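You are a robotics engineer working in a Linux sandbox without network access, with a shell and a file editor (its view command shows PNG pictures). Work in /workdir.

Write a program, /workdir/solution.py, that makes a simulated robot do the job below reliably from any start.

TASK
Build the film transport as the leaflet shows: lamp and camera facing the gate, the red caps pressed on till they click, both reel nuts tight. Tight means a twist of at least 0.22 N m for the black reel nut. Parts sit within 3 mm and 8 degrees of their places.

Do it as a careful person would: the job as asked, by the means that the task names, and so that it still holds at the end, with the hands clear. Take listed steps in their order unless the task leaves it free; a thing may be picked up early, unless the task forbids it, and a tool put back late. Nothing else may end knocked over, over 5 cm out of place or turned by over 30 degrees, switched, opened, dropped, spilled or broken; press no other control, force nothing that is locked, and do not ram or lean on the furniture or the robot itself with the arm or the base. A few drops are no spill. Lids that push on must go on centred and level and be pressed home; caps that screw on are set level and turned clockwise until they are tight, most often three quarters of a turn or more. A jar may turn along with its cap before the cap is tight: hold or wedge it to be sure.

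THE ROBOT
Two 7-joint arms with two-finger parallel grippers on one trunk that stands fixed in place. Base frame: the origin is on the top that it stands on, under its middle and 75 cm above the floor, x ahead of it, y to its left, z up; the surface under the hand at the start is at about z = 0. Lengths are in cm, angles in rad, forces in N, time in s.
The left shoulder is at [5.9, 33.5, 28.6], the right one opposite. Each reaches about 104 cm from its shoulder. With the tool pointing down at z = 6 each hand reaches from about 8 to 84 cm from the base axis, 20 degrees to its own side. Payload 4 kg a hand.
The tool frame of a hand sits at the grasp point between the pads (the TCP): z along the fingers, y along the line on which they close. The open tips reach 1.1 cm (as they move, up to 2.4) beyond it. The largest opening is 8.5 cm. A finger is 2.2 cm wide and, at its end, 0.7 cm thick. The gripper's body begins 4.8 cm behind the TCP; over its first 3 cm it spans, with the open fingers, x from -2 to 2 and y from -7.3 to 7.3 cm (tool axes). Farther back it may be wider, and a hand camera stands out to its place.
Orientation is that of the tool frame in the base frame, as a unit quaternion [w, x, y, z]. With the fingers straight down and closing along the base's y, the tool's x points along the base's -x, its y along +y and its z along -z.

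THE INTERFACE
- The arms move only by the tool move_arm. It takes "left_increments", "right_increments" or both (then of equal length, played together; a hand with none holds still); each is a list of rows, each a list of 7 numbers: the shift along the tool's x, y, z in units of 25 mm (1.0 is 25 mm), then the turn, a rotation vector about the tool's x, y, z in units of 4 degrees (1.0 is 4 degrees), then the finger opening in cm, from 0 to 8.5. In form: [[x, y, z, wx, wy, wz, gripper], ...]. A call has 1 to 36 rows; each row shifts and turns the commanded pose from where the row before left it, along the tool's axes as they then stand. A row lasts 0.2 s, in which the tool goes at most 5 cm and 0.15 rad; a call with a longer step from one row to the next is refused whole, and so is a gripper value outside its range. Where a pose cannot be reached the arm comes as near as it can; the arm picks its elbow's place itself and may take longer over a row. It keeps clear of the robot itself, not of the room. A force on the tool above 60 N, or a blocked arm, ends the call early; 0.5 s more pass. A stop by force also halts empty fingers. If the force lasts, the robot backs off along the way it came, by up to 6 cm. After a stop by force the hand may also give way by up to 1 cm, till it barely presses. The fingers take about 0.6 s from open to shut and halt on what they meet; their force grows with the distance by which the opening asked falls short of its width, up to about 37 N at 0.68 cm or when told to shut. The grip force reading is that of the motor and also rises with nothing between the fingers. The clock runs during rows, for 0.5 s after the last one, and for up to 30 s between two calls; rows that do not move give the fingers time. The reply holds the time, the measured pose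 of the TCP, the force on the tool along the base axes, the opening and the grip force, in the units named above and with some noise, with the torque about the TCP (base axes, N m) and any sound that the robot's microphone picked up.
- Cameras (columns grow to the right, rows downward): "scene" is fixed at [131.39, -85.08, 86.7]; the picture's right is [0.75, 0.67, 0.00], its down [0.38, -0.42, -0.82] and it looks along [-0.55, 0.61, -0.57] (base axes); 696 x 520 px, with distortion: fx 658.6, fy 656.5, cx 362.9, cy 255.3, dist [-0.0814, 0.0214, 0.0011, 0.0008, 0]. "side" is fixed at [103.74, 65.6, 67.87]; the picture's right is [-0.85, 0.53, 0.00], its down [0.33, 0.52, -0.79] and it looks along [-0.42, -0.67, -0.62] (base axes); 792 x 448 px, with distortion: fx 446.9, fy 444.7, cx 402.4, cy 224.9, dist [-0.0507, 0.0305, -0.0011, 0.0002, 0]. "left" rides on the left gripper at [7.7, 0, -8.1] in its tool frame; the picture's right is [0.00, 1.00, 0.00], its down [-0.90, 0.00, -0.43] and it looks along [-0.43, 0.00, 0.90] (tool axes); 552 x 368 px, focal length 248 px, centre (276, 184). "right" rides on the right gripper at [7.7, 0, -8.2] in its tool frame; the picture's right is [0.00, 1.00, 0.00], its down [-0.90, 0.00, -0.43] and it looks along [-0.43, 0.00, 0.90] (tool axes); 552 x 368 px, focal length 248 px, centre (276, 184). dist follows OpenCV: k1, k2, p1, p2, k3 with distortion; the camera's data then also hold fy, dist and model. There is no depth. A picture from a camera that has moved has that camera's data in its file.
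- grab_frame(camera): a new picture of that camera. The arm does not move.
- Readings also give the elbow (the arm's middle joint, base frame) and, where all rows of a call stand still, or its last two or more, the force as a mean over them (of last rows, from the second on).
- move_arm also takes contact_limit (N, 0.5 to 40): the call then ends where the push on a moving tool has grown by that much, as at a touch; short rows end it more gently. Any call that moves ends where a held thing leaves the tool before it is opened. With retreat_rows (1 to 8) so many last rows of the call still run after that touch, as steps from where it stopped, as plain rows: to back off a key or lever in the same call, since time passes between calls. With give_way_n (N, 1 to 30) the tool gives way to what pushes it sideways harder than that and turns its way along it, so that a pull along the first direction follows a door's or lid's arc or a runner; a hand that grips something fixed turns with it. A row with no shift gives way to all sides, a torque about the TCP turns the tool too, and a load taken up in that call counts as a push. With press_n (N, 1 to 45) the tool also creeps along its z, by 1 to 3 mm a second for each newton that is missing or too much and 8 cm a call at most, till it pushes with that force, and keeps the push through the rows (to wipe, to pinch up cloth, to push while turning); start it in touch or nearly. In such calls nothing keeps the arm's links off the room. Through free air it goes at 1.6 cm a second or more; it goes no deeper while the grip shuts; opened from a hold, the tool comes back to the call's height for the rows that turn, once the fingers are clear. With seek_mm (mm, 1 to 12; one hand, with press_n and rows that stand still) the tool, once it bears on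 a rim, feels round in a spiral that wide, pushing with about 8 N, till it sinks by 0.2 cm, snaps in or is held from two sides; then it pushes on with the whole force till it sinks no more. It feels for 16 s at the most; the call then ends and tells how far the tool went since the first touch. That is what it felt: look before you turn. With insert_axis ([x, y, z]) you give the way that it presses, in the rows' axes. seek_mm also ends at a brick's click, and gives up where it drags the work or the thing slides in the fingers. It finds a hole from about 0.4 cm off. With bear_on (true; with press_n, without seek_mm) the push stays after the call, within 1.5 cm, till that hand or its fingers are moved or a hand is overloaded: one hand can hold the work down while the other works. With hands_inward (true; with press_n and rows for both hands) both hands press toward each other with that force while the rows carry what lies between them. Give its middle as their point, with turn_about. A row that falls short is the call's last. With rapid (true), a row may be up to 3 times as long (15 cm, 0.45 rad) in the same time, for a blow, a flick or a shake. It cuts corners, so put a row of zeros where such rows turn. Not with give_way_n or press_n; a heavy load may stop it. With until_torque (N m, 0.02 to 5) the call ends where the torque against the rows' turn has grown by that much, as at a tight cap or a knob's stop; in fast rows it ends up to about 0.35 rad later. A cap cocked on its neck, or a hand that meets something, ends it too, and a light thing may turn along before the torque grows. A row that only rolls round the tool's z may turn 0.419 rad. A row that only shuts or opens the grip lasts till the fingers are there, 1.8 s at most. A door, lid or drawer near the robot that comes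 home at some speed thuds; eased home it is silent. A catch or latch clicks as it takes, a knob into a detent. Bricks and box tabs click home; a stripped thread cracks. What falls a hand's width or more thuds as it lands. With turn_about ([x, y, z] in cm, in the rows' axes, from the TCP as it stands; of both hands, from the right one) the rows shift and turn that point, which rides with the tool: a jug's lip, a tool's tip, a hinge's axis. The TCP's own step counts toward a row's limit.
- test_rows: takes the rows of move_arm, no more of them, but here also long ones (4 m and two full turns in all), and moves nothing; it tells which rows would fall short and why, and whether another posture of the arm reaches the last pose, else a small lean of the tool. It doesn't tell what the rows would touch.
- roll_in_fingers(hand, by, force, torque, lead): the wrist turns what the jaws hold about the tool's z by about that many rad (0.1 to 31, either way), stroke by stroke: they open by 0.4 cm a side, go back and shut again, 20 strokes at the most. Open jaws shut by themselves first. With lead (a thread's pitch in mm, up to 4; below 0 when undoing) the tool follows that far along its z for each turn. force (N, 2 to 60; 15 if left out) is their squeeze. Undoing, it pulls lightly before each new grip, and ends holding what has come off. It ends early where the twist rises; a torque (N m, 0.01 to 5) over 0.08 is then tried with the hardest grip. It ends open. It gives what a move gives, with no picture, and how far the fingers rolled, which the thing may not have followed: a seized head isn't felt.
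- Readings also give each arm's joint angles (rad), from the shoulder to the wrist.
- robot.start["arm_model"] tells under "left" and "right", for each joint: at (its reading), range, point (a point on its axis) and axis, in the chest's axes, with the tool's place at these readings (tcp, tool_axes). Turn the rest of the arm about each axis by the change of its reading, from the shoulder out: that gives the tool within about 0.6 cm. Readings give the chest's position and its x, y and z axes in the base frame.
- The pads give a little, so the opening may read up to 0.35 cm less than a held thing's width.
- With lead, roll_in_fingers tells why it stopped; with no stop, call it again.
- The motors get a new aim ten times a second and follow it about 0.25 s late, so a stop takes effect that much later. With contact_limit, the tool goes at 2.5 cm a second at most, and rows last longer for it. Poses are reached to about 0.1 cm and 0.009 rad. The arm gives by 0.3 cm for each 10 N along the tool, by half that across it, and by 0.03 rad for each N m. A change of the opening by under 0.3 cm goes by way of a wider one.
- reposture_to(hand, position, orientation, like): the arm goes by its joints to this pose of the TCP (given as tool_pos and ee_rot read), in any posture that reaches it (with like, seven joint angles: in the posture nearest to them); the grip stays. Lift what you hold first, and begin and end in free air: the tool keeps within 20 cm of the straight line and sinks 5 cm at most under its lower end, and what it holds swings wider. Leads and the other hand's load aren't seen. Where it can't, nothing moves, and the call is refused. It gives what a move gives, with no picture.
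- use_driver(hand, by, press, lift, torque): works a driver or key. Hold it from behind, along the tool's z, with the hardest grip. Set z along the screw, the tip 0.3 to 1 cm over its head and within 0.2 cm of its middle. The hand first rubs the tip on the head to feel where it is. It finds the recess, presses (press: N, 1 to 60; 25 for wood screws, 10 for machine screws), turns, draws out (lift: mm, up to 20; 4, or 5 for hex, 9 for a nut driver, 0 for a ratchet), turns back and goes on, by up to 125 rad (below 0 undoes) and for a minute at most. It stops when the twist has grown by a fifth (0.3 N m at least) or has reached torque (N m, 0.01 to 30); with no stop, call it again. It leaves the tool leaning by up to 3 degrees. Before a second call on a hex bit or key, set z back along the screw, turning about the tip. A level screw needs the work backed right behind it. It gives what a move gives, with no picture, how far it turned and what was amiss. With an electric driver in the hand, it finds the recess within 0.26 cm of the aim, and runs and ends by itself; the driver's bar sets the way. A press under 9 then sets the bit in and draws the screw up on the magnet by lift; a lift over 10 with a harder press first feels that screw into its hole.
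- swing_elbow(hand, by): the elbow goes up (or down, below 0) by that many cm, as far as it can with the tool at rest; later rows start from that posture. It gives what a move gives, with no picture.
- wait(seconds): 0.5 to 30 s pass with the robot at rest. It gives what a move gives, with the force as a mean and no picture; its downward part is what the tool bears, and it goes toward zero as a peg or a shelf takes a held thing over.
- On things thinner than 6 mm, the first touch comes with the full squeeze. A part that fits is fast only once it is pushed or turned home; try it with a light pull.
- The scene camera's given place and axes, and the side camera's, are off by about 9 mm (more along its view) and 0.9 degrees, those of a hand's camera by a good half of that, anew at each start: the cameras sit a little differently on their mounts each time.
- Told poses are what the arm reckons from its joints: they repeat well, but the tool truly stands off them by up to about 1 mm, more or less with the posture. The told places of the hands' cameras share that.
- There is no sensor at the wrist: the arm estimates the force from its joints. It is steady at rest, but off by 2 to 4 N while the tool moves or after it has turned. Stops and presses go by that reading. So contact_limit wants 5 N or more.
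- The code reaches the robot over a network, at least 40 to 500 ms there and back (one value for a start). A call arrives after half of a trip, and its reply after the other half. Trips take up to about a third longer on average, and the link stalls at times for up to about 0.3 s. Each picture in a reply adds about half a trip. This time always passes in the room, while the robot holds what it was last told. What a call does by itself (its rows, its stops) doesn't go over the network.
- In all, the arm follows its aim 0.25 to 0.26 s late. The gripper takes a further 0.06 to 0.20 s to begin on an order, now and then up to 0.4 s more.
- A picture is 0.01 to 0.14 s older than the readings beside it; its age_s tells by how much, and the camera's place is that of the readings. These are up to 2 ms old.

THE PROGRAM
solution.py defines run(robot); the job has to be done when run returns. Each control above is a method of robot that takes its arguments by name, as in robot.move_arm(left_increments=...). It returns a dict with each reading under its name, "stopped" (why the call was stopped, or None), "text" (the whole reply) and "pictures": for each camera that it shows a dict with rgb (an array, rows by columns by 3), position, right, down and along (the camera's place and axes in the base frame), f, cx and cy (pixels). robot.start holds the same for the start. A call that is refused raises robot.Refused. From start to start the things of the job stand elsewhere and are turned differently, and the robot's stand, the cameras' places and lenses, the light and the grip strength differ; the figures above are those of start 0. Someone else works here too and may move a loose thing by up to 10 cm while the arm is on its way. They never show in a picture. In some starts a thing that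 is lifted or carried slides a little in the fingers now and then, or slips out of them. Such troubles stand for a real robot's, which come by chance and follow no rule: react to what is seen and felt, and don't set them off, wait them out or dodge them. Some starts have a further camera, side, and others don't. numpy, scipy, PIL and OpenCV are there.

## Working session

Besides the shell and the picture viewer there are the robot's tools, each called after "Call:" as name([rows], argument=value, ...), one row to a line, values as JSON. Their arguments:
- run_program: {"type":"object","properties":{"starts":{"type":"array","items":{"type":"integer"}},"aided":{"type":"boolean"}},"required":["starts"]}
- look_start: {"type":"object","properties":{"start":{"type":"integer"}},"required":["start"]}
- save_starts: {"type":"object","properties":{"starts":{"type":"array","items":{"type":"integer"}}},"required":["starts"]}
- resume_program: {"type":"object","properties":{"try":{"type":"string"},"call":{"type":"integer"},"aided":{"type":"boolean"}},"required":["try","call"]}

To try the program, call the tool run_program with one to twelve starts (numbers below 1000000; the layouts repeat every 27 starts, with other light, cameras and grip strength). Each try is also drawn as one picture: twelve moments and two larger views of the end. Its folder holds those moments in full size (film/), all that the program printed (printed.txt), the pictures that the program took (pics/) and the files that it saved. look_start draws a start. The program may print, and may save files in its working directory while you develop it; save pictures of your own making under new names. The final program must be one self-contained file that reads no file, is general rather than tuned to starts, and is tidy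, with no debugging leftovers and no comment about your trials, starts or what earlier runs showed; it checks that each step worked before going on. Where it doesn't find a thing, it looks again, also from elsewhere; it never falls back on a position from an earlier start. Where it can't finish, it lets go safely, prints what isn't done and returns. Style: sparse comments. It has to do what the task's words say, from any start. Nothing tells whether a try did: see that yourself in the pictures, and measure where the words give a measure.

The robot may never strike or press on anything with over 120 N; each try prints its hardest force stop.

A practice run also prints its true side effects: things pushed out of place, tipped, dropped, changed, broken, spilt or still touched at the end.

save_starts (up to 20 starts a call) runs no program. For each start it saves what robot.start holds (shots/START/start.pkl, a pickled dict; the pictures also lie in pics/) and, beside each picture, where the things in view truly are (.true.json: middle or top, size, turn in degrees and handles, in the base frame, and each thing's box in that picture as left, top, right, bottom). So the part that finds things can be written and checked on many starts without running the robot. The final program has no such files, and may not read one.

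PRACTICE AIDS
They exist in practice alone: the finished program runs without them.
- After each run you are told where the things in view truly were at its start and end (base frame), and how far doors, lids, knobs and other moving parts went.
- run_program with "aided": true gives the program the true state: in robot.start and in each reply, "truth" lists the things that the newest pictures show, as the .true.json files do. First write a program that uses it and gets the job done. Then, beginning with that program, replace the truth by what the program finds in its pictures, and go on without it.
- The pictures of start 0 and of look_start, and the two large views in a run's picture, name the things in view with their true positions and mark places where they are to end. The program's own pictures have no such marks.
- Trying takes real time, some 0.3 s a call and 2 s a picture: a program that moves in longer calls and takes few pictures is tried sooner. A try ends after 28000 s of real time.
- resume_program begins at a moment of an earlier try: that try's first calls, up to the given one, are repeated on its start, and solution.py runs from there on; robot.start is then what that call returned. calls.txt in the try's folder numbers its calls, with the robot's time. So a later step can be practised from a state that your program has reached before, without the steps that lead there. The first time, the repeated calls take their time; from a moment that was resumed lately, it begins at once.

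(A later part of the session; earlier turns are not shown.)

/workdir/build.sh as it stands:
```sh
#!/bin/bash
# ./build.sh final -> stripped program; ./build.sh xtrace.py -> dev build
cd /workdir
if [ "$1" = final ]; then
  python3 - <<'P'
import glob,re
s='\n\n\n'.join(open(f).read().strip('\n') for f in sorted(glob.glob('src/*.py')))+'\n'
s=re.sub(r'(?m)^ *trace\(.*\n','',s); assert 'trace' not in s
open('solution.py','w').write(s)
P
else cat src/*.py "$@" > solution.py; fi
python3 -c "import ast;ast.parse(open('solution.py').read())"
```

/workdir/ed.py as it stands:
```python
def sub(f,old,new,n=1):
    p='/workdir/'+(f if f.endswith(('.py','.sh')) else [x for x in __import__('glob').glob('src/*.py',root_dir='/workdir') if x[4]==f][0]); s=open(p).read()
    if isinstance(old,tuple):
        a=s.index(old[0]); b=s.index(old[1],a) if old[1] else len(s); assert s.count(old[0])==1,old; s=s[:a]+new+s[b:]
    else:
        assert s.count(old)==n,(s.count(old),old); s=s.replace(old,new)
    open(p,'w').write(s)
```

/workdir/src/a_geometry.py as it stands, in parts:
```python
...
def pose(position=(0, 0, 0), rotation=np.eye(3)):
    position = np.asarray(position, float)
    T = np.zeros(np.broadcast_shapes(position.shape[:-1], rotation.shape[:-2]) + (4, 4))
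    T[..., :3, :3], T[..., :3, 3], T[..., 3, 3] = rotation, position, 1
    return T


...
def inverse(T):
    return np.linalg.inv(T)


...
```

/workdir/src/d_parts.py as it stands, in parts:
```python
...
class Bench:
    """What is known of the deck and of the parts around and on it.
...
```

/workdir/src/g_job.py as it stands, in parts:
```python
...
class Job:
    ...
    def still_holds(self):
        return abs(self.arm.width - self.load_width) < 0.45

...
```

```bash
cd /workdir && python3 - <<'P'
from ed import sub
sub('e','''    def request(self''','''    @property
    def empty(self):
        return self.width < 0.1

    def request(self''')
sub('g','''    def still_holds(self):
        return abs(self.arm.width - self.load_width) < 0.45''','''    def still_holds(self):
        """Whether the load is still between the pads; it may fall out, or ride up behind them."""
        return abs(self.arm.width - self.load_width) < 0.2''')
sub('g','slipped out")','has slipped")')
sub('g','@ inverse(self.held)) or not self.still_holds():','@ inverse(self.held)) or arm.empty:')
sub('g','''                if self.load and self.still_holds() and attempt < 2:
''','''                if self.load and not arm.empty and attempt < 2:
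                    self.load_width = arm.width
''')
P
for s in 274 281 283 287 292 293 296; do echo "# $s"; grep -B3 -A3 "did not get" runs/017_start$s/out.txt | grep -E "pick|gripped|found" | cut -c1-110; done; awk '/===== pressure plate/{f=1} /===== camera/{exit} f' runs/017_start281/out.txt | grep -vE "in hand|held|resync" | cut -c1-230
```

```text
# 274
[572|18m|p61] pick right red cap [ 62.11 -28.69 1.8 ] cost 2.4 lean [7.5 7.5] err 0
[580|18m|p61] gripped 0.0 1.8
[598|19m|p64] found red cap [ 70.33 -32.96 1.8 ] 0 0.95
# 281
[808|22m|p95] pick right red cap [74.69 -7.08 1.8 ] cost 3.7 lean [15. 15.] err 0
[815|22m|p95] gripped 0.0 1.8
[830|22m|p98] found red cap [ 68.69 -14.43 1.8 ] 0 0.85
# 283
[562|16m|p69] pick right red cap [ 70.01 -22.86 1.8 ] cost 1.7 lean [0. 0.] err 0
[569|17m|p69] gripped 0.0 1.8
[586|17m|p72] found red cap [ 70.31 -15.87 1.8 ] 0 0.93
# 287
[319|10m|p45] pick right lamp house [ 64.09 -33.98 3.4 ] cost 0.0 lean [0. 0.] err 0
[326|10m|p45] gripped 0.0 3.4
[343|11m|p48] found lamp house [ 70.85 -37.06 3.4 ] 0 0.7
[351|11m|p49] pick right lamp house [ 70.69 -37.07 3.4 ] cost 0.4 lean [0. 0.] err 0
# 292
[618|18m|p72] pick right red cap [74.25 -6.35 1.8 ] cost 3.3 lean [15. 15.] err 0
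[625|18m|p72] gripped 0.0 1.8
[642|19m|p75] found red cap [69.6 -2.18 1.8 ] 0 0.87
# 293
[492|16m|p63] pick right sprocket [ 54.41 -34.62 2.1 ] cost 0.7 lean [0. 0.] err 0
[498|16m|p63] gripped 0.0 2.85
[514|17m|p66] found sprocket [ 58.45 -31.34 2.1 ] 0 0.6
[519|17m|p67] pick right sprocket [ 58.42 -31.41 2.1 ] cost 0.8 lean [0. 0.] err 0
# 296
[664|19m|p85] pick right red cap [ 72.26 -32.21 0.7 ] cost 2.1 lean [7.5 7.5] err 0
[671|19m|p85] gripped 0.0 1.8
[688|19m|p88] found red cap [ 64.04 -31.74 0.7 ] 0 0.92
[139|5m|p27] ===== pressure plate
[155|5m|p30] found pressure plate [70.01 13.29 1.57] 80 0.62
[155|6m|p30] nudge pressure plate [71.49 11.22 3.98] [-3.71 3.71 0. ]
[182|7m|p30] ===== pressure plate
[194|7m|p33] found pressure plate [67.97 15.52 1.57] 80 0.87
[194|7m|p33] hop 9 12 13 [ 0.1 0.9 -0.4 1. 0.3 1.2 1.4] [ 0.3 0.9 0. 1. -0. 1.2 1.6] [-0. 0.7 -0. 1.9 1.4 -0.6 -0.7]
[208|8m|p34] pick left pressure plate [67.87 15.52 1.57] cost 11.1 lean [50. 30.] err 80
[215|8m|p34] gripped 2.4 2.38
[216|8m|p34] hop 0 15 22 [-0.1 0.7 -0. 1.9 1.4 -0.6 -0.7] [-0. 0.7 -0. 1.9 1.4 -0.6 -0.7] [0.8 0.7 0. 1.5 0.6 0.6 1.9]
[218|8m|p34] SETBACK the robot refused reposture_to (it found no way there; nothing moved)
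[218|8m|p34] hop 0 3 4 [-0.1 0.6 -0. 1.9 1.6 -0.6 -0.9] [-0. 0.6 -0. 1.9 1.5 -0.6 -0.9] [-0.3 0.7 -0. 2.1 1.4 -0.7 -0.5]
[219|8m|p34] hop 0 3 4 [-0. 0.5 0. 1.8 1.7 -0.6 -1.2] [-0. 0.5 -0. 1.8 -1.4 0.6 2. ] [-0.1 0.7 -0. 2.1 1.3 -0.7 -0.5]
[238|8m|p35] ===== pressure plate
[238|8m|p35] hop 0 5 13 [-0.1 0.7 -0. 2.1 1.3 -0.7 -0.5] [-0.1 0.7 -0. 2. 1.3 -0.7 -0.5] [0.3 0.8 0. 1.2 0. 1.1 1.6]
[259|9m|p37] elbow 3.9 3.3 [ 0.4 0.8 0.4 1.2 -0.3 1.2 -1.4] [ 0.03 -0.07 0. -0. -0. 0. ]
[260|9m|p38] found pressure plate [63.32 17.76 1.57] 80 0.79
[260|9m|p38] hop 18 19 20 [ 0.4 0.8 0.4 1.2 -0.3 1.2 -1.4] [ 0.2 0.8 0. 1.2 0. 1.1 -1.6] [ 0. 0.6 0. 1.9 -1.1 0.5 1.8]
[272|9m|p39] pick left pressure plate [63.3 17.8 1.57] cost 15.4 lean [35. 45.] err 80
[279|9m|p39] gripped 2.4 2.38
[281|9m|p39] hop 0 20 21 [-0.1 0.6 -0.1 1.9 -1. 0.4 1.7] [ 0. 0.6 0. 1.9 -1.1 0.5 1.8] [0.9 0.7 0. 1.7 1.3 0.6 1.1]
[292|10m|p40] deck [-0. -0.12 0.02] 231 0.9
[296|10m|p40] lowered 2.62 [0.02 0.01] [0. 0.]
[314|11m|p40] felt [ 0.04 0.01 -0.22]
[320|11m|p41] deck [ 0.03 -0.01 0.06] 215 0.81
[320|11m|p41] fitted? 0.43 0.04 0.94
```

```bash
cd /workdir && cat src/c_vision.py | sed -n 1,258p
```

```text
# ---------------------------------------------------------------- pictures

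def sample(image, uv):
    uv = np.asarray(uv, np.float32)
    flat = np.full((-(-uv[..., 0].size // 512) * 512 + 512, 2), -9, np.float32)
    flat[:uv[..., 0].size] = uv.reshape(-1, 2)
    values = cv2.remap(image, flat.reshape(-1, 512, 2), None, cv2.INTER_LINEAR)
    return values.reshape((-1,) + image.shape[2:])[:uv[..., 0].size].reshape(uv.shape[:-1] + image.shape[2:])


def blur(image, sigma):
    return cv2.GaussianBlur(np.asarray(image, np.float32), (0, 0), sigma)


def ramp(value, low, high):
    return np.clip((value - low) / (high - low), 0, 1)


class View:
    """A picture from a hand camera, with what its own fingers cover."""

    def __init__(self, picture, camera, opening):
        self.rgb, self.camera, self.opening = np.asarray(picture["rgb"], np.uint8), camera, opening
        self.focal, self.middle = picture["f"], np.array([picture["cx"], picture["cy"]]) - 0.5
        self.told = told_pose(picture)
        self.tool = self.told @ inverse(camera.mount)
        self.place()

    def place(self):
        self.pose = self.told @ self.camera.correction
        self.free = np.zeros(self.rgb.shape[:2], np.uint8)
        self.free[3:-3, 3:-3] = 255
        for solid in finger_solids(self.opening):
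            hull = cv2.convexHull(self.project(moved(self.tool, solid.skin(99))).astype(np.int32))
            cv2.fillConvexPoly(self.free, hull, 0)
            cv2.polylines(self.free, [hull], True, 0, 5)
        self.brightness = np.median(self.rgb.max(-1)[self.free > 0])

    @property
    def eye(self):
        return self.pose[:3, 3]

    def local(self, points):
        return (points - self.eye) @ self.pose[:3, :3]

    def project(self, points):
        q = self.local(points)
        return q[..., :2] / np.maximum(q[..., 2:], 0.1) * self.focal + self.middle

    def scale(self, point):
        """Pixels per cm at a point."""
        return self.focal / max(self.local(point)[2], 1)

    def apart(self, point, other):
        """How far from a point another one appears, in cm."""
        return np.linalg.norm(self.project(point) - self.project(other)) / self.scale(point)

    def shows(self, points, blockers=()):
        shown = sample(self.free, self.project(points)) == 255
        for body in blockers:
            shown &= ~body.hides(points, self.eye)
        return shown

    def across(self, points, tangents):
        """Where edge points appear, and the edge's normal there."""
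        uv = self.project(points)
        t = unit(self.project(points + 0.01 * tangents) - uv)
        return uv, np.stack([t[..., 1], -t[..., 0]], -1)

    def pull(self, points, normals):
        """How a point's shift along a normal in the picture depends on its shift in the room."""
        q = self.local(points)
        g = np.c_[normals, -np.sum(normals * q[:, :2], 1) / q[:, 2]] * self.focal / q[:, 2:]
        return g @ self.pose[:3, :3].T

    def edge_strength(self, uv, normals):
        gx, gy, level = (sample(image, uv) for image in slopes(self))
        nx, ny = normals[..., :1], normals[..., 1:]
        return (np.linalg.norm(gx * nx + gy * ny, axis=-1) - np.linalg.norm(gx * ny - gy * nx, axis=-1)) / (5 + level)

    def colours(self, points=None):
        """Hue, saturation, and brightness against the rest of the picture, at some points or in every pixel."""
        rgb = self.rgb if points is None else sample(self.rgb, self.project(points))
        rgb = np.float32(rgb * self.camera.gains / self.brightness)
        return cv2.cvtColor(rgb.reshape(1, -1, 3), cv2.COLOR_RGB2HSV).reshape(rgb.shape) if rgb.size else rgb

    def line_strength(self, uv, _normals):
        return sample(red_lines(self), uv)


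def told_pose(picture):
    u, _, vt = np.linalg.svd(np.c_[picture["right"], picture["down"], picture["along"]])
    return pose(picture["position"], u @ vt)


@lru_cache(8)
def slopes(view):
    image = blur(view.rgb, 0.6)
    level = 0.07 * blur(image.max(-1), 2)
    return cv2.Sobel(image, -1, 1, 0, scale=1 / 8), cv2.Sobel(image, -1, 0, 1, scale=1 / 8), level


@lru_cache(8)
def edge_field(view):
    """Per pixel, an edge's direction as the cosine and sine of twice its angle, and its clearness."""
    gx, gy, level = slopes(view)
    xx, yy, xy = (np.einsum("ijk,ijk->ij", a, b) for a, b in ((gx, gx), (gy, gy), (gx, gy)))
    clearness = ramp(np.sqrt(xx + yy) / (5 + level), 0.25, 1) * (view.free > 0)
    return np.dstack([xx - yy, 2 * xy, xx + yy]) * (clearness / (xx + yy + 1e-6))[..., None]


@lru_cache(8)
def red_lines(view):
    red, green = view.rgb[..., 0] + 5.0, view.rgb[..., 1] + 5.0
    redness = np.log(red / green)
    return blur((blur(green, 1.9) - blur(green, 0.8)) / 5 * ramp(blur(redness, 1) - blur(redness, 4), 0.01, 0.03), 0.5)


def nearest_peaks(strength, uv, normals, reach):
    """Looks along each normal for the feature: its offset in pixels and how clear it is, from 0 to 1."""
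    offsets = np.arange(-np.ceil(2 * reach) - 1, np.ceil(2 * reach) + 2) / 2
    r = strength(uv[:, None] + offsets[:, None] * normals[:, None], normals[:, None])
    before, here, after = r[:, :-2], r[:, 1:-1], r[:, 2:]
    peak = np.where((here >= before) & (here > after), np.maximum(here, 0), 0)
    pick = np.arange(len(uv)), np.argmax(np.sqrt(peak) * np.exp(-(offsets[1:-1] / reach) ** 2), 1)
    bend = np.minimum(before[pick] - 2 * here[pick] + after[pick], -1e-6)
    fine = np.clip(0.25 * (before[pick] - after[pick]) / bend, -0.25, 0.25)
    return offsets[1:-1][pick[1]] + fine, ramp(peak[pick], 0.2, 1)


def robust_step(jacobian, offsets, weights, width, stiffness, strain):
    """The step that best closes the offsets, against a prior with this stiffness and present strain."""
    step = np.zeros(jacobian.shape[1])
    for scale in (2 * width, width, width):
        w = weights / (1 + ((offsets - jacobian @ step) / scale) ** 2)
        step = np.linalg.solve(jacobian.T @ (jacobian * w[:, None]) + stiffness,
                               jacobian.T @ (w * offsets) - stiffness @ strain)
    return step


def nudged(T, step):
    return pose(T[:3, 3] + step[:3], rot(step[3:]) @ T[:3, :3])


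def aligned(T, points, pulls, offsets, weights, width, stiffness, guess):
    """The pose that brings a body's points nearer to where pictures show them, held back towards a guess."""
    jacobian = np.c_[pulls, np.cross(points - T[:3, 3], pulls)]
    return nudged(T, robust_step(jacobian, offsets, weights, width, stiffness, difference(T, guess)))


def difference(T, reference):
    return np.r_[T[:3, 3] - reference[:3, 3], rotvec(T[:3, :3] @ reference[:3, :3].T)]


def springs(shift, turn, axes=np.eye(3)):
    """The stiffness of a prior that allows these shifts along and turns about the axes."""
    both = np.kron(np.eye(2), axes)
    return both @ np.diag(1 / np.r_[np.ones(3) * shift, np.ones(3) * turn] ** 2) @ both.T


# ---------------------------------------------------------------- the deck, and the cameras' true places

def film_path_marks():
    points, tangents = [], []
    for side in (-1, 1):
        corners = np.c_[FILM_PATH * (1, side), np.full(len(FILM_PATH), DECK_TOP)]
        for a, b in zip(corners, corners[1:]):
            for t in spaced(np.linalg.norm(b - a) / 2 - 0.1, 0.35):
                points.append((a + b) / 2 + t * unit(b - a))
                tangents.append(unit(b - a))
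    return np.array(points), np.array(tangents)


PATH_MARKS = film_path_marks()
RIM_MARKS = tuple(np.concatenate(a) for a in zip(*[rim.edges(0.4) for rim in POCKET_RIMS]))


def spot_deck(view):
    """Roughly where the deck is: a warm rectangle on the cold mat."""
    xs, ys = np.arange(30, 85, 0.25), np.arange(-38, 38, 0.25)
    grid = np.stack(np.meshgrid(xs, ys, [DECK_TOP], indexing="ij"), -1)[:, :, 0]
    shown = view.shows(grid)
    warmth = sample(blur(np.log((view.rgb[..., 0] + 5.0) / (view.rgb[..., 2] + 5.0)), 1), view.project(grid))
    cold, warm = np.percentile(warmth[shown], [15, 85])
    warmth = np.float32(shown * np.clip((2 * warmth - cold - warm) / (warm - cold + 1e-6) * 2, -1, 1))
    window = np.stack(np.meshgrid(*[np.arange(-88, 89) / 4] * 2, [0], indexing="ij"), -1)[:, :, 0]
    found = []
    for yaw in rad(np.arange(-24, 25, 2)):
        beyond = (np.abs(window @ rot(Z * yaw)) - DECK.half)[..., :2].max(-1)
        template = np.select([beyond < -3, beyond < 0, beyond < 2.5], [0.2, 1, -1])
        match = cv2.filter2D(warmth, -1, template, borderType=cv2.BORDER_CONSTANT)
        i, j = np.unravel_index(match.argmax(), match.shape)
        found.append((match[i, j], xs[i], ys[j], yaw))
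    _, x, y, yaw = max(found)
    return pose((x, y, 0), rot(Z * yaw))


def deck_matches(view, deck, reach, blockers=()):
    """The deck's marks that a view shows: points in the deck's frame, where they appear, normals and weights."""
    found = []
    for (points, tangents), strength in ((PATH_MARKS, view.line_strength), (RIM_MARKS, view.edge_strength)):
        shown = view.shows(moved(deck, points), blockers)
        uv, normals = view.across(moved(deck, points[shown]), turned(deck, tangents[shown]))
        offsets, weights = nearest_peaks(strength, uv, normals, reach)
        found.append((points[shown], uv + offsets[:, None] * normals, normals, weights))
    return [np.concatenate(a) for a in zip(*found)]


def fit_deck(view, guess, stiffness, reaches, blockers=()):
    """The deck's pose as one view has it, and how many of its marks agree."""
    deck = guess
    for reach in reaches:
        points, uv, normals, weights = deck_matches(view, deck, reach, blockers)
        points = moved(deck, points)
        offsets = np.sum((uv - view.project(points)) * normals, 1)
        deck = aligned(deck, points, view.pull(points, normals), offsets, weights, reach / 4, stiffness, guess)
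    return deck, np.sum(weights * (np.abs(offsets) < 0.7))


class Camera:
    """A hand camera: its told mount, the correction to that, and its colour balance."""

    def __init__(self, mount):
        self.mount, self.correction, self.gains = mount, np.eye(4), np.ones(3, np.float32)
        self.close_errors = []

    def calibrate(self, views):
        """Solves for the correction from several views of the deck. Returns the deck's pose, or None."""
        seen = []
        for view in views:
            deck, agreeing = fit_deck(view, spot_deck(view), springs(1, (0.01, 0.01, 0.03)), (12, 9, 6, 4, 3, 2, 2))
            if agreeing > 70:
                seen.append((view, deck, deck_matches(view, deck, 1.5)))
        if len(seen) < len(views) - 1:
            return None
        start = seen[0][1]
        guess = pose(start[:3, 3] * (1, 1, 0), rot(Z * rotvec(start[:3, :3])[2]))

        def unpack(x):
            return nudged(np.eye(4), x[:6]), nudged(guess, np.r_[x[6:8], 0, 0, 0, x[8]]), x[9:].reshape(-1, 6)

        def misfit(x):
            correction, deck, slack = unpack(x)
            rows = [x[:3] / 0.6, x[3:6] / 0.012, slack[:, :3].ravel() / 0.03, slack[:, 3:].ravel() / 0.001]
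            for (view, _, (points, uv, normals, weights)), s in zip(seen, slack):
                view.pose = nudged(view.told @ correction, s)
                rows.append(np.arcsinh(weights * np.sum((uv - view.project(moved(deck, points))) * normals, 1) / 0.4))
            return np.concatenate(rows)

        self.correction, deck, _ = unpack(least_squares(misfit, np.zeros(9 + 6 * len(seen)), x_scale="jac").x)
        for view in views:
            view.place()
        bare = moved(deck, box((-3, 1), 6, (DECK_TOP, DECK_TOP)).skin(0.5))
        colour = np.median(np.concatenate([sample(v.rgb, v.project(bare))[v.shows(bare)] for v, _, _ in seen]), 0)
        self.gains = np.float32(DECK_COLOUR / colour * colour.mean() / DECK_COLOUR.mean())
        return deck
```

```bash
cd /workdir && python3 - <<'P'
from ed import sub
sub('g','NUT_TORQUES =','FAR_DECK = pose((57, 0, 0))  # serves only to give the leaflet a wide berth until the deck has been seen\nNUT_TORQUES =')
sub('g','Bench(pose((57, 0, 0)))','Bench(FAR_DECK)')
P
./build.sh xtrace.py
```

```text
(no output)
```

Call:
run_program(starts=[298,299,300,302,304,305,306,312,315,316,317,322])

```text
start 298: the program ran to its end; ended at 1347 s after 532 calls; force stops 0; side effects: none; picture: runs/018_start298/film.png
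truly, at the start (base frame, cm): reel platter middle [38.6, -32.7, 2.0], turned -107.0 degrees; yellow film core middle [65.7, 36.1, 0.8], turned 9.0 degrees; brass spacer middle [69.7, -25.7, 1.6], turned -112.0 degrees; white guide roller middle [64.2, -42.5, 1.0], turned 106.0 degrees; reel platter middle [40.5, 32.1, 1.8], turned 5.0 degrees; blue film core middle [51.4, -37.5, 1.7], turned 83.0 degrees; brass spacer middle [41.5, 16.8, 1.6], turned -30.0 degrees; white guide roller middle [71.7, 25.9, 1.5], turned -79.0 degrees; green cleaning roller middle [65.2, 10.1, 2.1], turned -76.0 degrees; film sprocket middle [71.5, -37.2, 1.6], turned 5.0 degrees; film gate middle [65.9, -1.1, 3.4], turned -142.0 degrees; pressure plate middle [69.4, 13.2, 1.5], turned -93.0 degrees; lamp house middle [68.6, -30.5, 3.4], turned 14.0 degrees; scanner camera middle [57.1, 34.2, 2.4], turned -28.0 degrees; black reel nut middle [51.0, -24.0, 1.8], turned 90.0 degrees; black reel nut middle [49.2, 34.7, 0.7], turned 136.0 degrees
truly, at the end (base frame, cm): reel platter middle [47.7, -12.8, 5.9], turned -62.0 degrees; yellow film core middle [47.7, -12.9, 6.1], turned -36.0 degrees; brass spacer middle [58.6, -15.6, 4.6], turned -97.0 degrees; white guide roller middle [58.5, -15.6, 6.1], turned 106.0 degrees; reel platter middle [47.7, 6.8, 5.9], turned -48.0 degrees; blue film core middle [47.7, 6.7, 6.1], turned 31.0 degrees; brass spacer middle [58.6, 9.5, 4.6], turned -53.0 degrees; white guide roller middle [58.6, 9.5, 6.1], turned -131.0 degrees; green cleaning roller middle [56.2, -10.0, 6.1], turned -106.0 degrees; film sprocket middle [56.2, 4.0, 6.1], turned 89.0 degrees; film gate middle [54.8, -3.0, 5.4], turned -90.0 degrees; pressure plate middle [54.9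, -3.0, 7.2], turned 90.0 degrees; lamp house middle [59.1, -3.0, 5.4], turned 91.0 degrees; scanner camera middle [47.3, -3.1, 5.5], turned 90.0 degrees; black reel nut middle [47.7, -12.8, 7.6], turned 81.0 degrees; black reel nut middle [47.7, 6.8, 7.6], turned 24.0 degrees

start 299: the program ran to its end; ended at 1139 s after 440 calls; force stops 0; side effects: none; picture: runs/018_start299/film.png
truly, at the start (base frame, cm): reel platter middle [46.5, -24.8, 2.0], turned 90.0 degrees; yellow film core middle [58.1, 31.3, 1.9], turned 67.0 degrees; brass spacer middle [46.2, 23.0, 1.6], turned -132.0 degrees; white guide roller middle [66.0, -33.4, 1.0], turned -82.0 degrees; reel platter middle [41.5, 33.6, 2.0], turned -136.0 degrees; blue film core middle [36.9, -26.7, 1.9], turned 32.0 degrees; brass spacer middle [76.5, -2.3, 0.5], turned -147.0 degrees; white guide roller middle [62.1, 40.9, 1.0], turned -176.0 degrees; green cleaning roller middle [56.8, 22.2, 2.1], turned -143.0 degrees; film sprocket middle [70.7, -5.6, 2.1], turned 80.0 degrees; film gate middle [74.7, -22.4, 3.4], turned -166.0 degrees; pressure plate middle [63.2, 24.6, 1.6], turned 167.0 degrees; lamp house middle [55.2, -34.3, 2.3], turned 10.0 degrees; scanner camera middle [72.6, 35.3, 3.5], turned -107.0 degrees; black reel nut middle [71.5, -37.7, 0.7], turned -68.0 degrees; black reel nut middle [55.7, 40.8, 0.7], turned 83.0 degrees
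truly, at the end (base frame, cm): reel platter middle [52.7, -7.8, 5.9], turned 120.0 degrees; yellow film core middle [52.7, -7.9, 6.1], turned 22.0 degrees; brass spacer middle [63.7, 14.6, 4.6], turned -173.0 degrees; white guide roller middle [63.6, -10.7, 6.1], turned 7.0 degrees; reel platter middle [52.8, 11.8, 5.9], turned -165.0 degrees; blue film core middle [52.8, 11.8, 6.1], turned 151.0 degrees; brass spacer middle [63.6, -10.6, 4.6], turned -161.0 degrees; white guide roller middle [63.6, 14.6, 6.1], turned 155.0 degrees; green cleaning roller middle [61.2, -5.0, 6.1], turned -158.0 degrees; film sprocket middle [61.3, 9.0, 6.1], turned 123.0 degrees; film gate middle [59.8, 2.0, 5.4], turned -90.0 degrees; pressure plate middle [59.8, 2.0, 7.2], turned 90.0 degrees; lamp house middle [64.2, 1.9, 5.4], turned 90.0 degrees; scanner camera middle [52.4, 2.0, 5.5], turned 89.0 degrees; black reel nut middle [52.7, -7.8, 7.6], turned -59.0 degrees; black reel nut middle [52.7, 11.8, 7.6], turned 17.0 degrees

start 300: the program ran to its end; ended at 1537 s after 632 calls; force stops 0; side effects: none; picture: runs/018_start300/film.png
truly, at the start (base frame, cm): reel platter middle [35.1, -34.2, 2.0], turned -111.0 degrees; yellow film core middle [56.5, 31.7, 1.7], turned -105.0 degrees; brass spacer middle [41.5, 15.0, 1.6], turned -74.0 degrees; white guide roller middle [46.8, -39.5, 1.2], turned -1.0 degrees; reel platter middle [41.5, 23.8, 2.0], turned 90.0 degrees; blue film core middle [55.9, -42.8, 0.8], turned 124.0 degrees; brass spacer middle [69.1, 3.1, 1.6], turned 54.0 degrees; white guide roller middle [38.4, 32.8, 1.0], turned 81.0 degrees; green cleaning roller middle [46.4, 34.9, 1.0], turned 91.0 degrees; film sprocket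 middle [49.1, -33.1, 2.1], turned -80.0 degrees; film gate middle [55.6, -23.4, 3.4], turned 7.0 degrees; pressure plate middle [63.0, 15.7, 1.6], turned 102.0 degrees; lamp house middle [45.2, -25.5, 3.4], turned -89.0 degrees; scanner camera middle [70.4, 35.6, 2.4], turned 167.0 degrees; black reel nut middle [66.2, -39.9, 0.7], turned -160.0 degrees; black reel nut middle [59.4, 23.1, 1.8], turned -78.0 degrees
truly, at the end (base frame, cm): reel platter middle [47.6, -12.8, 5.9], turned -50.0 degrees; yellow film core middle [47.6, -12.8, 6.1], turned 116.0 degrees; brass spacer middle [58.6, 9.6, 4.6], turned -100.0 degrees; white guide roller middle [58.6, -15.6, 6.1], turned 173.0 degrees; reel platter middle [47.7, 6.8, 5.9], turned 61.0 degrees; blue film core middle [47.7, 6.9, 6.1], turned -179.0 degrees; brass spacer middle [58.6, -15.6, 4.6], turned 39.0 degrees; white guide roller middle [58.6, 9.5, 6.1], turned -175.0 degrees; green cleaning roller middle [56.2, -10.0, 6.1], turned 46.0 degrees; film sprocket middle [56.2, 4.0, 6.1], turned -49.0 degrees; film gate middle [54.8, -3.0, 5.4], turned -90.0 degrees; pressure plate middle [54.8, -3.0, 7.2], turned 90.0 degrees; lamp house middle [59.0, -3.0, 5.4], turned 90.0 degrees; scanner camera middle [47.4, -2.9, 5.5], turned 90.0 degrees; black reel nut middle [47.7, -12.8, 7.6], turned 6.0 degrees; black reel nut middle [47.7, 6.8, 7.6], turned -114.0 degrees

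start 302: the program ran to its end; ended at 1360 s after 482 calls; force stops 0; side effects: none; picture: runs/018_start302/film.png
truly, at the start (base frame, cm): reel platter middle [41.5, -34.8, 2.0], turned 90.0 degrees; yellow film core middle [52.0, 31.1, 0.8], turned 53.0 degrees; brass spacer middle [55.5, -28.8, 1.6], turned 81.0 degrees; white guide roller middle [32.5, -36.5, 2.1], turned -22.0 degrees; reel platter middle [35.3, 26.3, 2.0], turned -135.0 degrees; blue film core middle [64.4, -39.0, 1.9], turned 160.0 degrees; brass spacer middle [61.1, 24.9, 1.6], turned -94.0 degrees; white guide roller middle [43.1, 12.0, 2.1], turned 134.0 degrees; green cleaning roller middle [63.3, 29.9, 1.0], turned -147.0 degrees; film sprocket middle [70.3, -18.5, 2.1], turned -1.0 degrees; film gate middle [69.6, -29.3, 3.4], turned -147.0 degrees; pressure plate middle [70.8, 27.7, 2.1], turned 81.0 degrees; lamp house middle [43.4, -45.7, 1.6], turned 147.0 degrees; scanner camera middle [54.0, 21.9, 3.5], turned -22.0 degrees; black reel nut middle [56.4, -43.9, 0.7], turned 170.0 degrees; black reel nut middle [53.4, 10.7, 1.8], turned 8.0 degrees
truly, at the end (base frame, cm): reel platter middle [47.7, -17.8, 5.9], turned 106.0 degrees; yellow film core middle [47.8, -17.8, 6.1], turned -33.0 degrees; brass spacer middle [58.7, -20.6, 4.6], turned 96.0 degrees; white guide roller middle [58.6, -20.6, 6.1], turned 69.0 degrees; reel platter middle [47.8, 1.8, 5.9], turned 174.0 degrees; blue film core middle [47.8, 1.8, 6.1], turned -155.0 degrees; brass spacer middle [58.6, 4.5, 4.6], turned -110.0 degrees; white guide roller middle [58.6, 4.6, 6.1], turned 102.0 degrees; green cleaning roller middle [56.2, -15.0, 6.1], turned -147.0 degrees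; film sprocket middle [56.2, -1.1, 6.1], turned 15.0 degrees; film gate middle [54.8, -8.1, 5.4], turned -90.0 degrees; pressure plate middle [54.8, -8.1, 7.2], turned 90.0 degrees; lamp house middle [59.2, -8.1, 5.4], turned 90.0 degrees; scanner camera middle [47.3, -8.1, 5.5], turned 90.0 degrees; black reel nut middle [47.7, -17.8, 7.6], turned -113.0 degrees; black reel nut middle [47.7, 1.8, 7.6], turned 32.0 degrees

start 304: the program ran to its end; ended at 1317 s after 492 calls; force stops 0; side effects: none; picture: runs/018_start304/film.png
truly, at the start (base frame, cm): reel platter middle [49.2, -34.2, 2.0], turned -177.0 degrees; yellow film core middle [57.0, 24.3, 1.9], turned -4.0 degrees; brass spacer middle [72.9, 20.7, 1.6], turned -97.0 degrees; white guide roller middle [65.8, -24.1, 2.1], turned -178.0 degrees; reel platter middle [46.3, 33.4, 1.7], turned -160.0 degrees; blue film core middle [72.0, -38.3, 1.5], turned 143.0 degrees; brass spacer middle [70.7, -18.2, 1.6], turned 103.0 degrees; white guide roller middle [68.9, 35.4, 1.0], turned 81.0 degrees; green cleaning roller middle [75.3, 4.0, 2.1], turned 76.0 degrees; film sprocket middle [70.9, -13.2, 2.1], turned -178.0 degrees; film gate middle [74.0, -23.1, 3.4], turned -31.0 degrees; pressure plate middle [58.6, 31.4, 1.4], turned 21.0 degrees; lamp house middle [62.2, -40.3, 1.6], turned 166.0 degrees; scanner camera middle [73.8, 26.9, 3.5], turned 127.0 degrees; black reel nut middle [58.0, -22.4, 1.8], turned 56.0 degrees; black reel nut middle [58.6, 17.7, 1.8], turned -5.0 degrees
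truly, at the end (base frame, cm): reel platter middle [52.7, -12.8, 5.9], turned -147.0 degrees; yellow film core middle [52.6, -12.9, 6.1], turned -33.0 degrees; brass spacer middle [63.6, 9.6, 4.6], turned -75.0 degrees; white guide roller middle [63.6, -15.6, 6.1], turned -147.0 degrees; reel platter middle [52.7, 6.8, 5.9], turned 163.0 degrees; blue film core middle [52.8, 6.7, 6.1], turned -137.0 degrees; brass spacer middle [63.6, -15.6, 4.6], turned 82.0 degrees; white guide roller middle [63.6, 9.6, 6.1], turned 66.0 degrees; green cleaning roller middle [61.2, -10.1, 6.1], turned 61.0 degrees; film sprocket middle [61.2, 4.0, 6.1], turned -163.0 degrees; film gate middle [59.8, -3.0, 5.4], turned -90.0 degrees; pressure plate middle [59.8, -3.0, 7.2], turned 90.0 degrees; lamp house middle [64.1, -3.0, 5.4], turned 90.0 degrees; scanner camera middle [52.4, -3.0, 5.5], turned 90.0 degrees; black reel nut middle [52.7, -12.8, 7.6], turned -8.0 degrees; black reel nut middle [52.7, 6.8, 7.6], turned -45.0 degrees

start 305: the program ran to its end; ended at 1337 s after 533 calls; force stops 0; side effects: none; picture: runs/018_start305/film.png
truly, at the start (base frame, cm): reel platter middle [44.6, -34.1, 1.7], turned 65.0 degrees; yellow film core middle [60.1, 32.8, 1.9], turned 91.0 degrees; brass spacer middle [69.6, 18.6, 1.6], turned -155.0 degrees; white guide roller middle [65.7, -34.9, 1.0], turned 118.0 degrees; reel platter middle [41.6, 36.2, 2.0], turned 11.0 degrees; blue film core middle [58.5, -23.8, 1.9], turned -101.0 degrees; brass spacer middle [66.5, 34.9, 1.6], turned -145.0 degrees; white guide roller middle [71.9, 38.1, 1.0], turned -32.0 degrees; green cleaning roller middle [56.0, 21.0, 2.1], turned -152.0 degrees;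 film sprocket middle [72.6, -1.8, 2.1], turned -155.0 degrees; film gate middle [55.1, -34.7, 2.8], turned 57.0 degrees; pressure plate middle [50.3, 36.6, 1.1], turned 131.0 degrees; lamp house middle [74.7, -10.5, 3.4], turned -111.0 degrees; scanner camera middle [72.2, 31.1, 3.5], turned 179.0 degrees; black reel nut middle [65.6, -24.9, 1.8], turned 151.0 degrees; black reel nut middle [50.3, 27.1, 1.8], turned 19.0 degrees
truly, at the end (base frame, cm): reel platter middle [52.7, -7.8, 5.9], turned 89.0 degrees; yellow film core middle [52.7, -7.8, 6.1], turned 46.0 degrees; brass spacer middle [63.6, -10.6, 4.6], turned 115.0 degrees; white guide roller middle [63.6, -10.6, 6.1], turned 178.0 degrees; reel platter middle [52.7, 11.8, 5.9], turned -54.0 degrees; blue film core middle [52.6, 11.8, 6.1], turned -71.0 degrees; brass spacer middle [63.6, 14.6, 4.6], turned -162.0 degrees; white guide roller middle [63.6, 14.6, 6.1], turned -137.0 degrees; green cleaning roller middle [61.2, -5.0, 6.1], turned -122.0 degrees; film sprocket middle [61.3, 9.0, 6.1], turned -125.0 degrees; film gate middle [59.9, 2.0, 5.4], turned 90.0 degrees; pressure plate middle [59.9, 2.0, 7.2], turned 90.0 degrees; lamp house middle [64.1, 2.0, 5.4], turned 90.0 degrees; scanner camera middle [52.3, 2.0, 5.5], turned 90.0 degrees; black reel nut middle [52.7, -7.8, 7.6], turned 146.0 degrees; black reel nut middle [52.7, 11.8, 7.6], turned -16.0 degrees

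start 306: the program ran to its end; ended at 1180 s after 484 calls; force stops 0; side effects: none; picture: runs/018_start306/film.png
truly, at the start (base frame, cm): reel platter middle [38.1, -33.3, 2.0], turned -15.0 degrees; yellow film core middle [48.0, 15.8, 1.9], turned -1.0 degrees; brass spacer middle [53.9, 37.9, 0.5], turned -6.0 degrees; white guide roller middle [51.4, -22.5, 2.1], turned 12.0 degrees; reel platter middle [46.1, 26.8, 2.0], turned -124.0 degrees; blue film core middle [55.1, -39.8, 0.8], turned 39.0 degrees; brass spacer middle [76.7, 20.3, 0.5], turned 91.0 degrees; white guide roller middle [60.1, 21.5, 2.1], turned 60.0 degrees; green cleaning roller middle [76.0, 33.6, 1.0], turned 131.0 degrees; film sprocket middle [59.0, -25.6, 2.1], turned 111.0 degrees; film gate middle [73.5, -1.6, 3.4], turned -64.0 degrees; pressure plate middle [62.0, 16.2, 1.6], turned -65.0 degrees; lamp house middle [68.7, -42.4, 2.3], turned 35.0 degrees; scanner camera middle [71.3, 26.6, 3.5], turned 98.0 degrees; black reel nut middle [65.3, -31.6, 1.8], turned -27.0 degrees; black reel nut middle [67.5, 19.7, 1.8], turned -111.0 degrees
truly, at the end (base frame, cm): reel platter middle [52.7, -12.8, 5.9], turned -29.0 degrees; yellow film core middle [52.6, -12.9, 6.1], turned -16.0 degrees; brass spacer middle [63.7, 9.6, 4.6], turned -66.0 degrees; white guide roller middle [63.6, -15.6, 6.1], turned -2.0 degrees; reel platter middle [52.7, 6.8, 5.9], turned -139.0 degrees; blue film core middle [52.7, 6.8, 6.1], turned 158.0 degrees; brass spacer middle [63.6, -15.6, 4.6], turned 46.0 degrees; white guide roller middle [63.7, 9.6, 6.1], turned 74.0 degrees; green cleaning roller middle [61.2, -10.0, 6.1], turned 57.0 degrees; film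 sprocket middle [61.2, 4.0, 6.1], turned 126.0 degrees; film gate middle [59.8, -3.0, 5.4], turned -90.0 degrees; pressure plate middle [59.8, -2.9, 7.2], turned 90.0 degrees; lamp house middle [64.2, -3.1, 5.4], turned 90.0 degrees; scanner camera middle [52.3, -2.9, 5.5], turned 90.0 degrees; black reel nut middle [52.7, -12.8, 7.6], turned -20.0 degrees; black reel nut middle [52.7, 6.8, 7.6], turned -147.0 degrees

start 312: the program ran to its end; ended at 1207 s after 486 calls; force stops 0; side effects: none; picture: runs/018_start312/film.png
truly, at the start (base frame, cm): reel platter middle [46.5, -19.8, 2.0], turned 90.0 degrees; yellow film core middle [73.6, 18.0, 1.9], turned 52.0 degrees; brass spacer middle [49.4, 26.3, 1.6], turned 143.0 degrees; white guide roller middle [69.2, -20.9, 2.1], turned 173.0 degrees; reel platter middle [46.5, 33.8, 2.0], turned 90.0 degrees; blue film core middle [57.1, -18.6, 1.9], turned 158.0 degrees; brass spacer middle [76.6, 0.6, 0.5], turned -50.0 degrees; white guide roller middle [41.8, 42.5, 1.0], turned -94.0 degrees; green cleaning roller middle [64.4, 31.3, 2.1], turned 110.0 degrees; film sprocket middle [72.6, -11.7, 2.1], turned -56.0 degrees; film gate middle [63.7, -28.9, 2.9], turned -111.0 degrees; pressure plate middle [64.1, 42.4, 2.1], turned 158.0 degrees; lamp house middle [71.1, -29.3, 1.6], turned 178.0 degrees; scanner camera middle [71.8, 41.5, 3.5], turned -12.0 degrees; black reel nut middle [48.9, -30.6, 0.7], turned 141.0 degrees; black reel nut middle [56.2, 44.7, 0.7], turned 137.0 degrees
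truly, at the end (base frame, cm): reel platter middle [52.7, -2.8, 5.9], turned 122.0 degrees; yellow film core middle [52.6, -2.9, 6.1], turned 38.0 degrees; brass spacer middle [63.6, 19.6, 4.6], turned 143.0 degrees; white guide roller middle [63.6, -5.6, 6.1], turned -157.0 degrees; reel platter middle [52.7, 16.8, 5.9], turned 74.0 degrees; blue film core middle [52.7, 16.9, 6.1], turned -174.0 degrees; brass spacer middle [63.6, -5.6, 4.6], turned -50.0 degrees; white guide roller middle [63.6, 19.6, 6.1], turned 109.0 degrees; green cleaning roller middle [61.2, 0.0, 6.1], turned 80.0 degrees; film sprocket middle [61.2, 14.0, 6.1], turned -27.0 degrees; film gate middle [59.8, 7.0, 5.4], turned -90.0 degrees; pressure plate middle [59.8, 7.0, 7.2], turned 91.0 degrees; lamp house middle [64.1, 7.0, 5.4], turned 90.0 degrees; scanner camera middle [52.3, 7.0, 5.5], turned 90.0 degrees; black reel nut middle [52.7, -2.8, 7.6], turned 84.0 degrees; black reel nut middle [52.7, 16.8, 7.6], turned 54.0 degrees

start 315: the program ran to its end; ended at 1378 s after 538 calls; force stops 0; side effects: none; picture: runs/018_start315/film.png
truly, at the start (base frame, cm): reel platter middle [54.2, -21.9, 2.0], turned -28.0 degrees; yellow film core middle [48.6, 38.0, 1.4], turned -93.0 degrees; brass spacer middle [60.2, 30.1, 1.6], turned 164.0 degrees; white guide roller middle [61.7, -31.4, 2.1], turned 176.0 degrees; reel platter middle [46.5, 28.8, 2.0], turned 90.0 degrees; blue film core middle [50.6, -34.6, 0.8], turned 76.0 degrees; brass spacer middle [66.6, 45.5, 0.5], turned 49.0 degrees; white guide roller middle [66.7, 39.3, 1.2], turned 6.0 degrees; green cleaning roller middle [54.8, 30.7, 2.1], turned -60.0 degrees; film sprocket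 middle [72.0, -10.3, 2.1], turned 6.0 degrees; film gate middle [66.1, -28.0, 3.4], turned 94.0 degrees; pressure plate middle [65.7, 19.5, 1.6], turned 14.0 degrees; lamp house middle [75.3, -3.3, 3.4], turned -111.0 degrees; scanner camera middle [74.3, 39.5, 2.4], turned -40.0 degrees; black reel nut middle [71.4, -37.3, 0.7], turned 107.0 degrees; black reel nut middle [61.3, 41.6, 0.7], turned 52.0 degrees
truly, at the end (base frame, cm): reel platter middle [52.7, -7.8, 5.9], turned -18.0 degrees; yellow film core middle [52.8, -7.8, 6.1], turned 156.0 degrees; brass spacer middle [63.6, -10.6, 4.6], turned 113.0 degrees; white guide roller middle [63.7, -10.6, 6.1], turned 177.0 degrees; reel platter middle [52.7, 11.8, 5.9], turned 60.0 degrees; blue film core middle [52.8, 11.9, 6.1], turned -150.0 degrees; brass spacer middle [63.6, 14.6, 4.6], turned 18.0 degrees; white guide roller middle [63.6, 14.6, 6.1], turned 109.0 degrees; green cleaning roller middle [61.3, -5.0, 6.1], turned -90.0 degrees; film sprocket middle [61.2, 9.0, 6.1], turned 36.0 degrees; film gate middle [59.8, 1.9, 5.4], turned 90.0 degrees; pressure plate middle [59.8, 1.9, 7.2], turned 90.0 degrees; lamp house middle [64.1, 2.0, 5.4], turned 90.0 degrees; scanner camera middle [52.3, 2.0, 5.5], turned 91.0 degrees; black reel nut middle [52.7, -7.8, 7.6], turned 117.0 degrees; black reel nut middle [52.7, 11.8, 7.6], turned -17.0 degrees

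start 316: the program ran to its end; ended at 1312 s after 498 calls; force stops 0; side effects: none; picture: runs/018_start316/film.png
truly, at the start (base frame, cm): reel platter middle [38.8, -35.0, 2.0], turned -120.0 degrees; yellow film core middle [67.5, 37.4, 0.8], turned -156.0 degrees; brass spacer middle [74.4, 5.2, 1.6], turned -37.0 degrees; white guide roller middle [75.3, -8.6, 2.1], turned -97.0 degrees; reel platter middle [42.5, 30.2, 2.0], turned 50.0 degrees; blue film core middle [48.9, -22.3, 1.9], turned 80.0 degrees; brass spacer middle [76.9, 17.6, 0.5], turned -109.0 degrees; white guide roller middle [65.6, 22.9, 2.1], turned 81.0 degrees; green cleaning roller middle [48.8, 20.0, 2.1], turned -13.0 degrees; film sprocket middle [74.0, -28.9, 2.1], turned 14.0 degrees; film gate middle [62.3, -22.4, 3.4], turned -75.0 degrees; pressure plate middle [68.0, 18.1, 1.6], turned 28.0 degrees; lamp house middle [58.9, -39.8, 2.3], turned 43.0 degrees; scanner camera middle [73.9, 29.0, 3.5], turned -167.0 degrees; black reel nut middle [65.7, -40.2, 0.7], turned 167.0 degrees; black reel nut middle [56.2, 19.9, 1.8], turned 57.0 degrees
truly, at the end (base frame, cm): reel platter middle [52.7, -12.8, 5.9], turned -91.0 degrees; yellow film core middle [52.7, -12.8, 6.1], turned 159.0 degrees; brass spacer middle [63.6, -15.6, 4.6], turned -68.0 degrees; white guide roller middle [63.7, -15.6, 6.1], turned -95.0 degrees; reel platter middle [52.8, 6.8, 5.9], turned 18.0 degrees; blue film core middle [52.8, 6.8, 6.1], turned 81.0 degrees; brass spacer middle [63.7, 9.6, 4.6], turned -111.0 degrees; white guide roller middle [63.7, 9.6, 6.1], turned 51.0 degrees; green cleaning roller middle [61.2, -10.0, 6.1], turned -43.0 degrees; film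 sprocket middle [61.2, 4.0, 6.1], turned 44.0 degrees; film gate middle [59.8, -3.0, 5.4], turned 90.0 degrees; pressure plate middle [59.8, -2.9, 7.2], turned 90.0 degrees; lamp house middle [64.2, -3.0, 5.4], turned 90.0 degrees; scanner camera middle [52.3, -3.0, 5.5], turned 89.0 degrees; black reel nut middle [52.7, -12.8, 7.6], turned -101.0 degrees; black reel nut middle [52.7, 6.8, 7.6], turned 24.0 degrees

start 317: the program ran to its end; ended at 1371 s after 474 calls; force stops 0; side effects: none; picture: runs/018_start317/film.png
truly, at the start (base frame, cm): reel platter middle [46.5, -34.8, 2.0], turned -126.0 degrees; yellow film core middle [56.2, 31.9, 1.6], turned -123.0 degrees; brass spacer middle [74.3, 9.5, 1.6], turned -173.0 degrees; white guide roller middle [57.0, -39.7, 1.0], turned -108.0 degrees; reel platter middle [44.6, 32.0, 1.8], turned -32.0 degrees; blue film core middle [75.3, -41.0, 0.8], turned -114.0 degrees; brass spacer middle [77.2, 25.7, 0.5], turned 33.0 degrees; white guide roller middle [68.7, 16.7, 2.1], turned -68.0 degrees; green cleaning roller middle [67.7, 35.4, 1.0], turned -168.0 degrees; film sprocket middle [75.4, -17.9, 2.1], turned -64.0 degrees; film gate middle [66.8, -21.4, 3.4], turned 8.0 degrees; pressure plate middle [70.2, 23.5, 1.6], turned -9.0 degrees; lamp house middle [53.6, -22.9, 3.4], turned 171.0 degrees; scanner camera middle [61.7, 18.1, 3.5], turned -171.0 degrees; black reel nut middle [62.5, -39.6, 0.7], turned -109.0 degrees; black reel nut middle [43.5, 21.2, 1.8], turned 179.0 degrees
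truly, at the end (base frame, cm): reel platter middle [52.7, -12.8, 5.9], turned -97.0 degrees; yellow film core middle [52.8, -12.7, 6.1], turned 113.0 degrees; brass spacer middle [63.6, -15.6, 4.6], turned 158.0 degrees; white guide roller middle [63.6, -15.6, 6.1], turned -169.0 degrees; reel platter middle [52.7, 6.8, 5.9], turned -83.0 degrees; blue film core middle [52.7, 6.8, 6.1], turned -53.0 degrees; brass spacer middle [63.6, 9.6, 4.6], turned 32.0 degrees; white guide roller middle [63.6, 9.6, 6.1], turned -69.0 degrees; green cleaning roller middle [61.2, -10.0, 6.1], turned 148.0 degrees; film sprocket middle [61.2, 4.0, 6.1], turned -49.0 degrees; film gate middle [59.9, -3.0, 5.4], turned -90.0 degrees; pressure plate middle [59.9, -3.0, 7.2], turned 90.0 degrees; lamp house middle [64.1, -3.0, 5.4], turned 90.0 degrees; scanner camera middle [52.4, -3.0, 5.5], turned 90.0 degrees; black reel nut middle [52.7, -12.8, 7.6], turned -28.0 degrees; black reel nut middle [52.7, 6.8, 7.6], turned 81.0 degrees

start 322: the program ran to its end; ended at 1434 s after 548 calls; force stops 0; side effects: none; picture: runs/018_start322/film.png
truly, at the start (base frame, cm): reel platter middle [57.1, -30.1, 2.0], turned -11.0 degrees; yellow film core middle [54.9, 19.2, 1.9], turned 142.0 degrees; brass spacer middle [74.9, -5.4, 1.6], turned -154.0 degrees; white guide roller middle [76.7, -30.3, 1.5], turned 143.0 degrees; reel platter middle [43.6, 22.1, 2.0], turned -147.0 degrees; blue film core middle [63.3, -46.8, 0.8], turned -165.0 degrees; brass spacer middle [76.8, -1.0, 0.7], turned 86.0 degrees; white guide roller middle [64.5, 28.9, 1.2], turned 3.0 degrees; green cleaning roller middle [58.7, 29.9, 1.0], turned -117.0 degrees; film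 sprocket middle [67.1, -31.9, 2.1], turned -180.0 degrees; film gate middle [60.8, -40.9, 3.4], turned -7.0 degrees; pressure plate middle [73.4, 29.1, 2.1], turned -47.0 degrees; lamp house middle [71.4, -37.5, 3.4], turned 90.0 degrees; scanner camera middle [70.9, 18.7, 3.5], turned 133.0 degrees; black reel nut middle [75.2, -45.9, 0.7], turned -168.0 degrees; black reel nut middle [57.0, 11.7, 1.8], turned 170.0 degrees
truly, at the end (base frame, cm): reel platter middle [52.7, -17.8, 5.9], turned 2.0 degrees; yellow film core middle [52.6, -17.9, 6.1], turned 112.0 degrees; brass spacer middle [63.6, -20.6, 4.6], turned -168.0 degrees; white guide roller middle [63.6, -20.6, 6.1], turned -154.0 degrees; reel platter middle [52.7, 1.8, 5.9], turned 168.0 degrees; blue film core middle [52.8, 1.8, 6.1], turned -135.0 degrees; brass spacer middle [63.6, 4.5, 4.6], turned -52.0 degrees; white guide roller middle [63.6, 4.6, 6.1], turned 52.0 degrees; green cleaning roller middle [61.2, -15.0, 6.1], turned -118.0 degrees; film sprocket middle [61.2, -1.0, 6.1], turned -150.0 degrees; film gate middle [59.8, -8.0, 5.4], turned -90.0 degrees; pressure plate middle [59.8, -7.9, 7.2], turned -90.0 degrees; lamp house middle [64.1, -8.0, 5.4], turned 90.0 degrees; scanner camera middle [52.3, -8.0, 5.5], turned 89.0 degrees; black reel nut middle [52.7, -17.8, 7.6], turned -142.0 degrees; black reel nut middle [52.7, 1.8, 7.6], turned -167.0 degrees
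```

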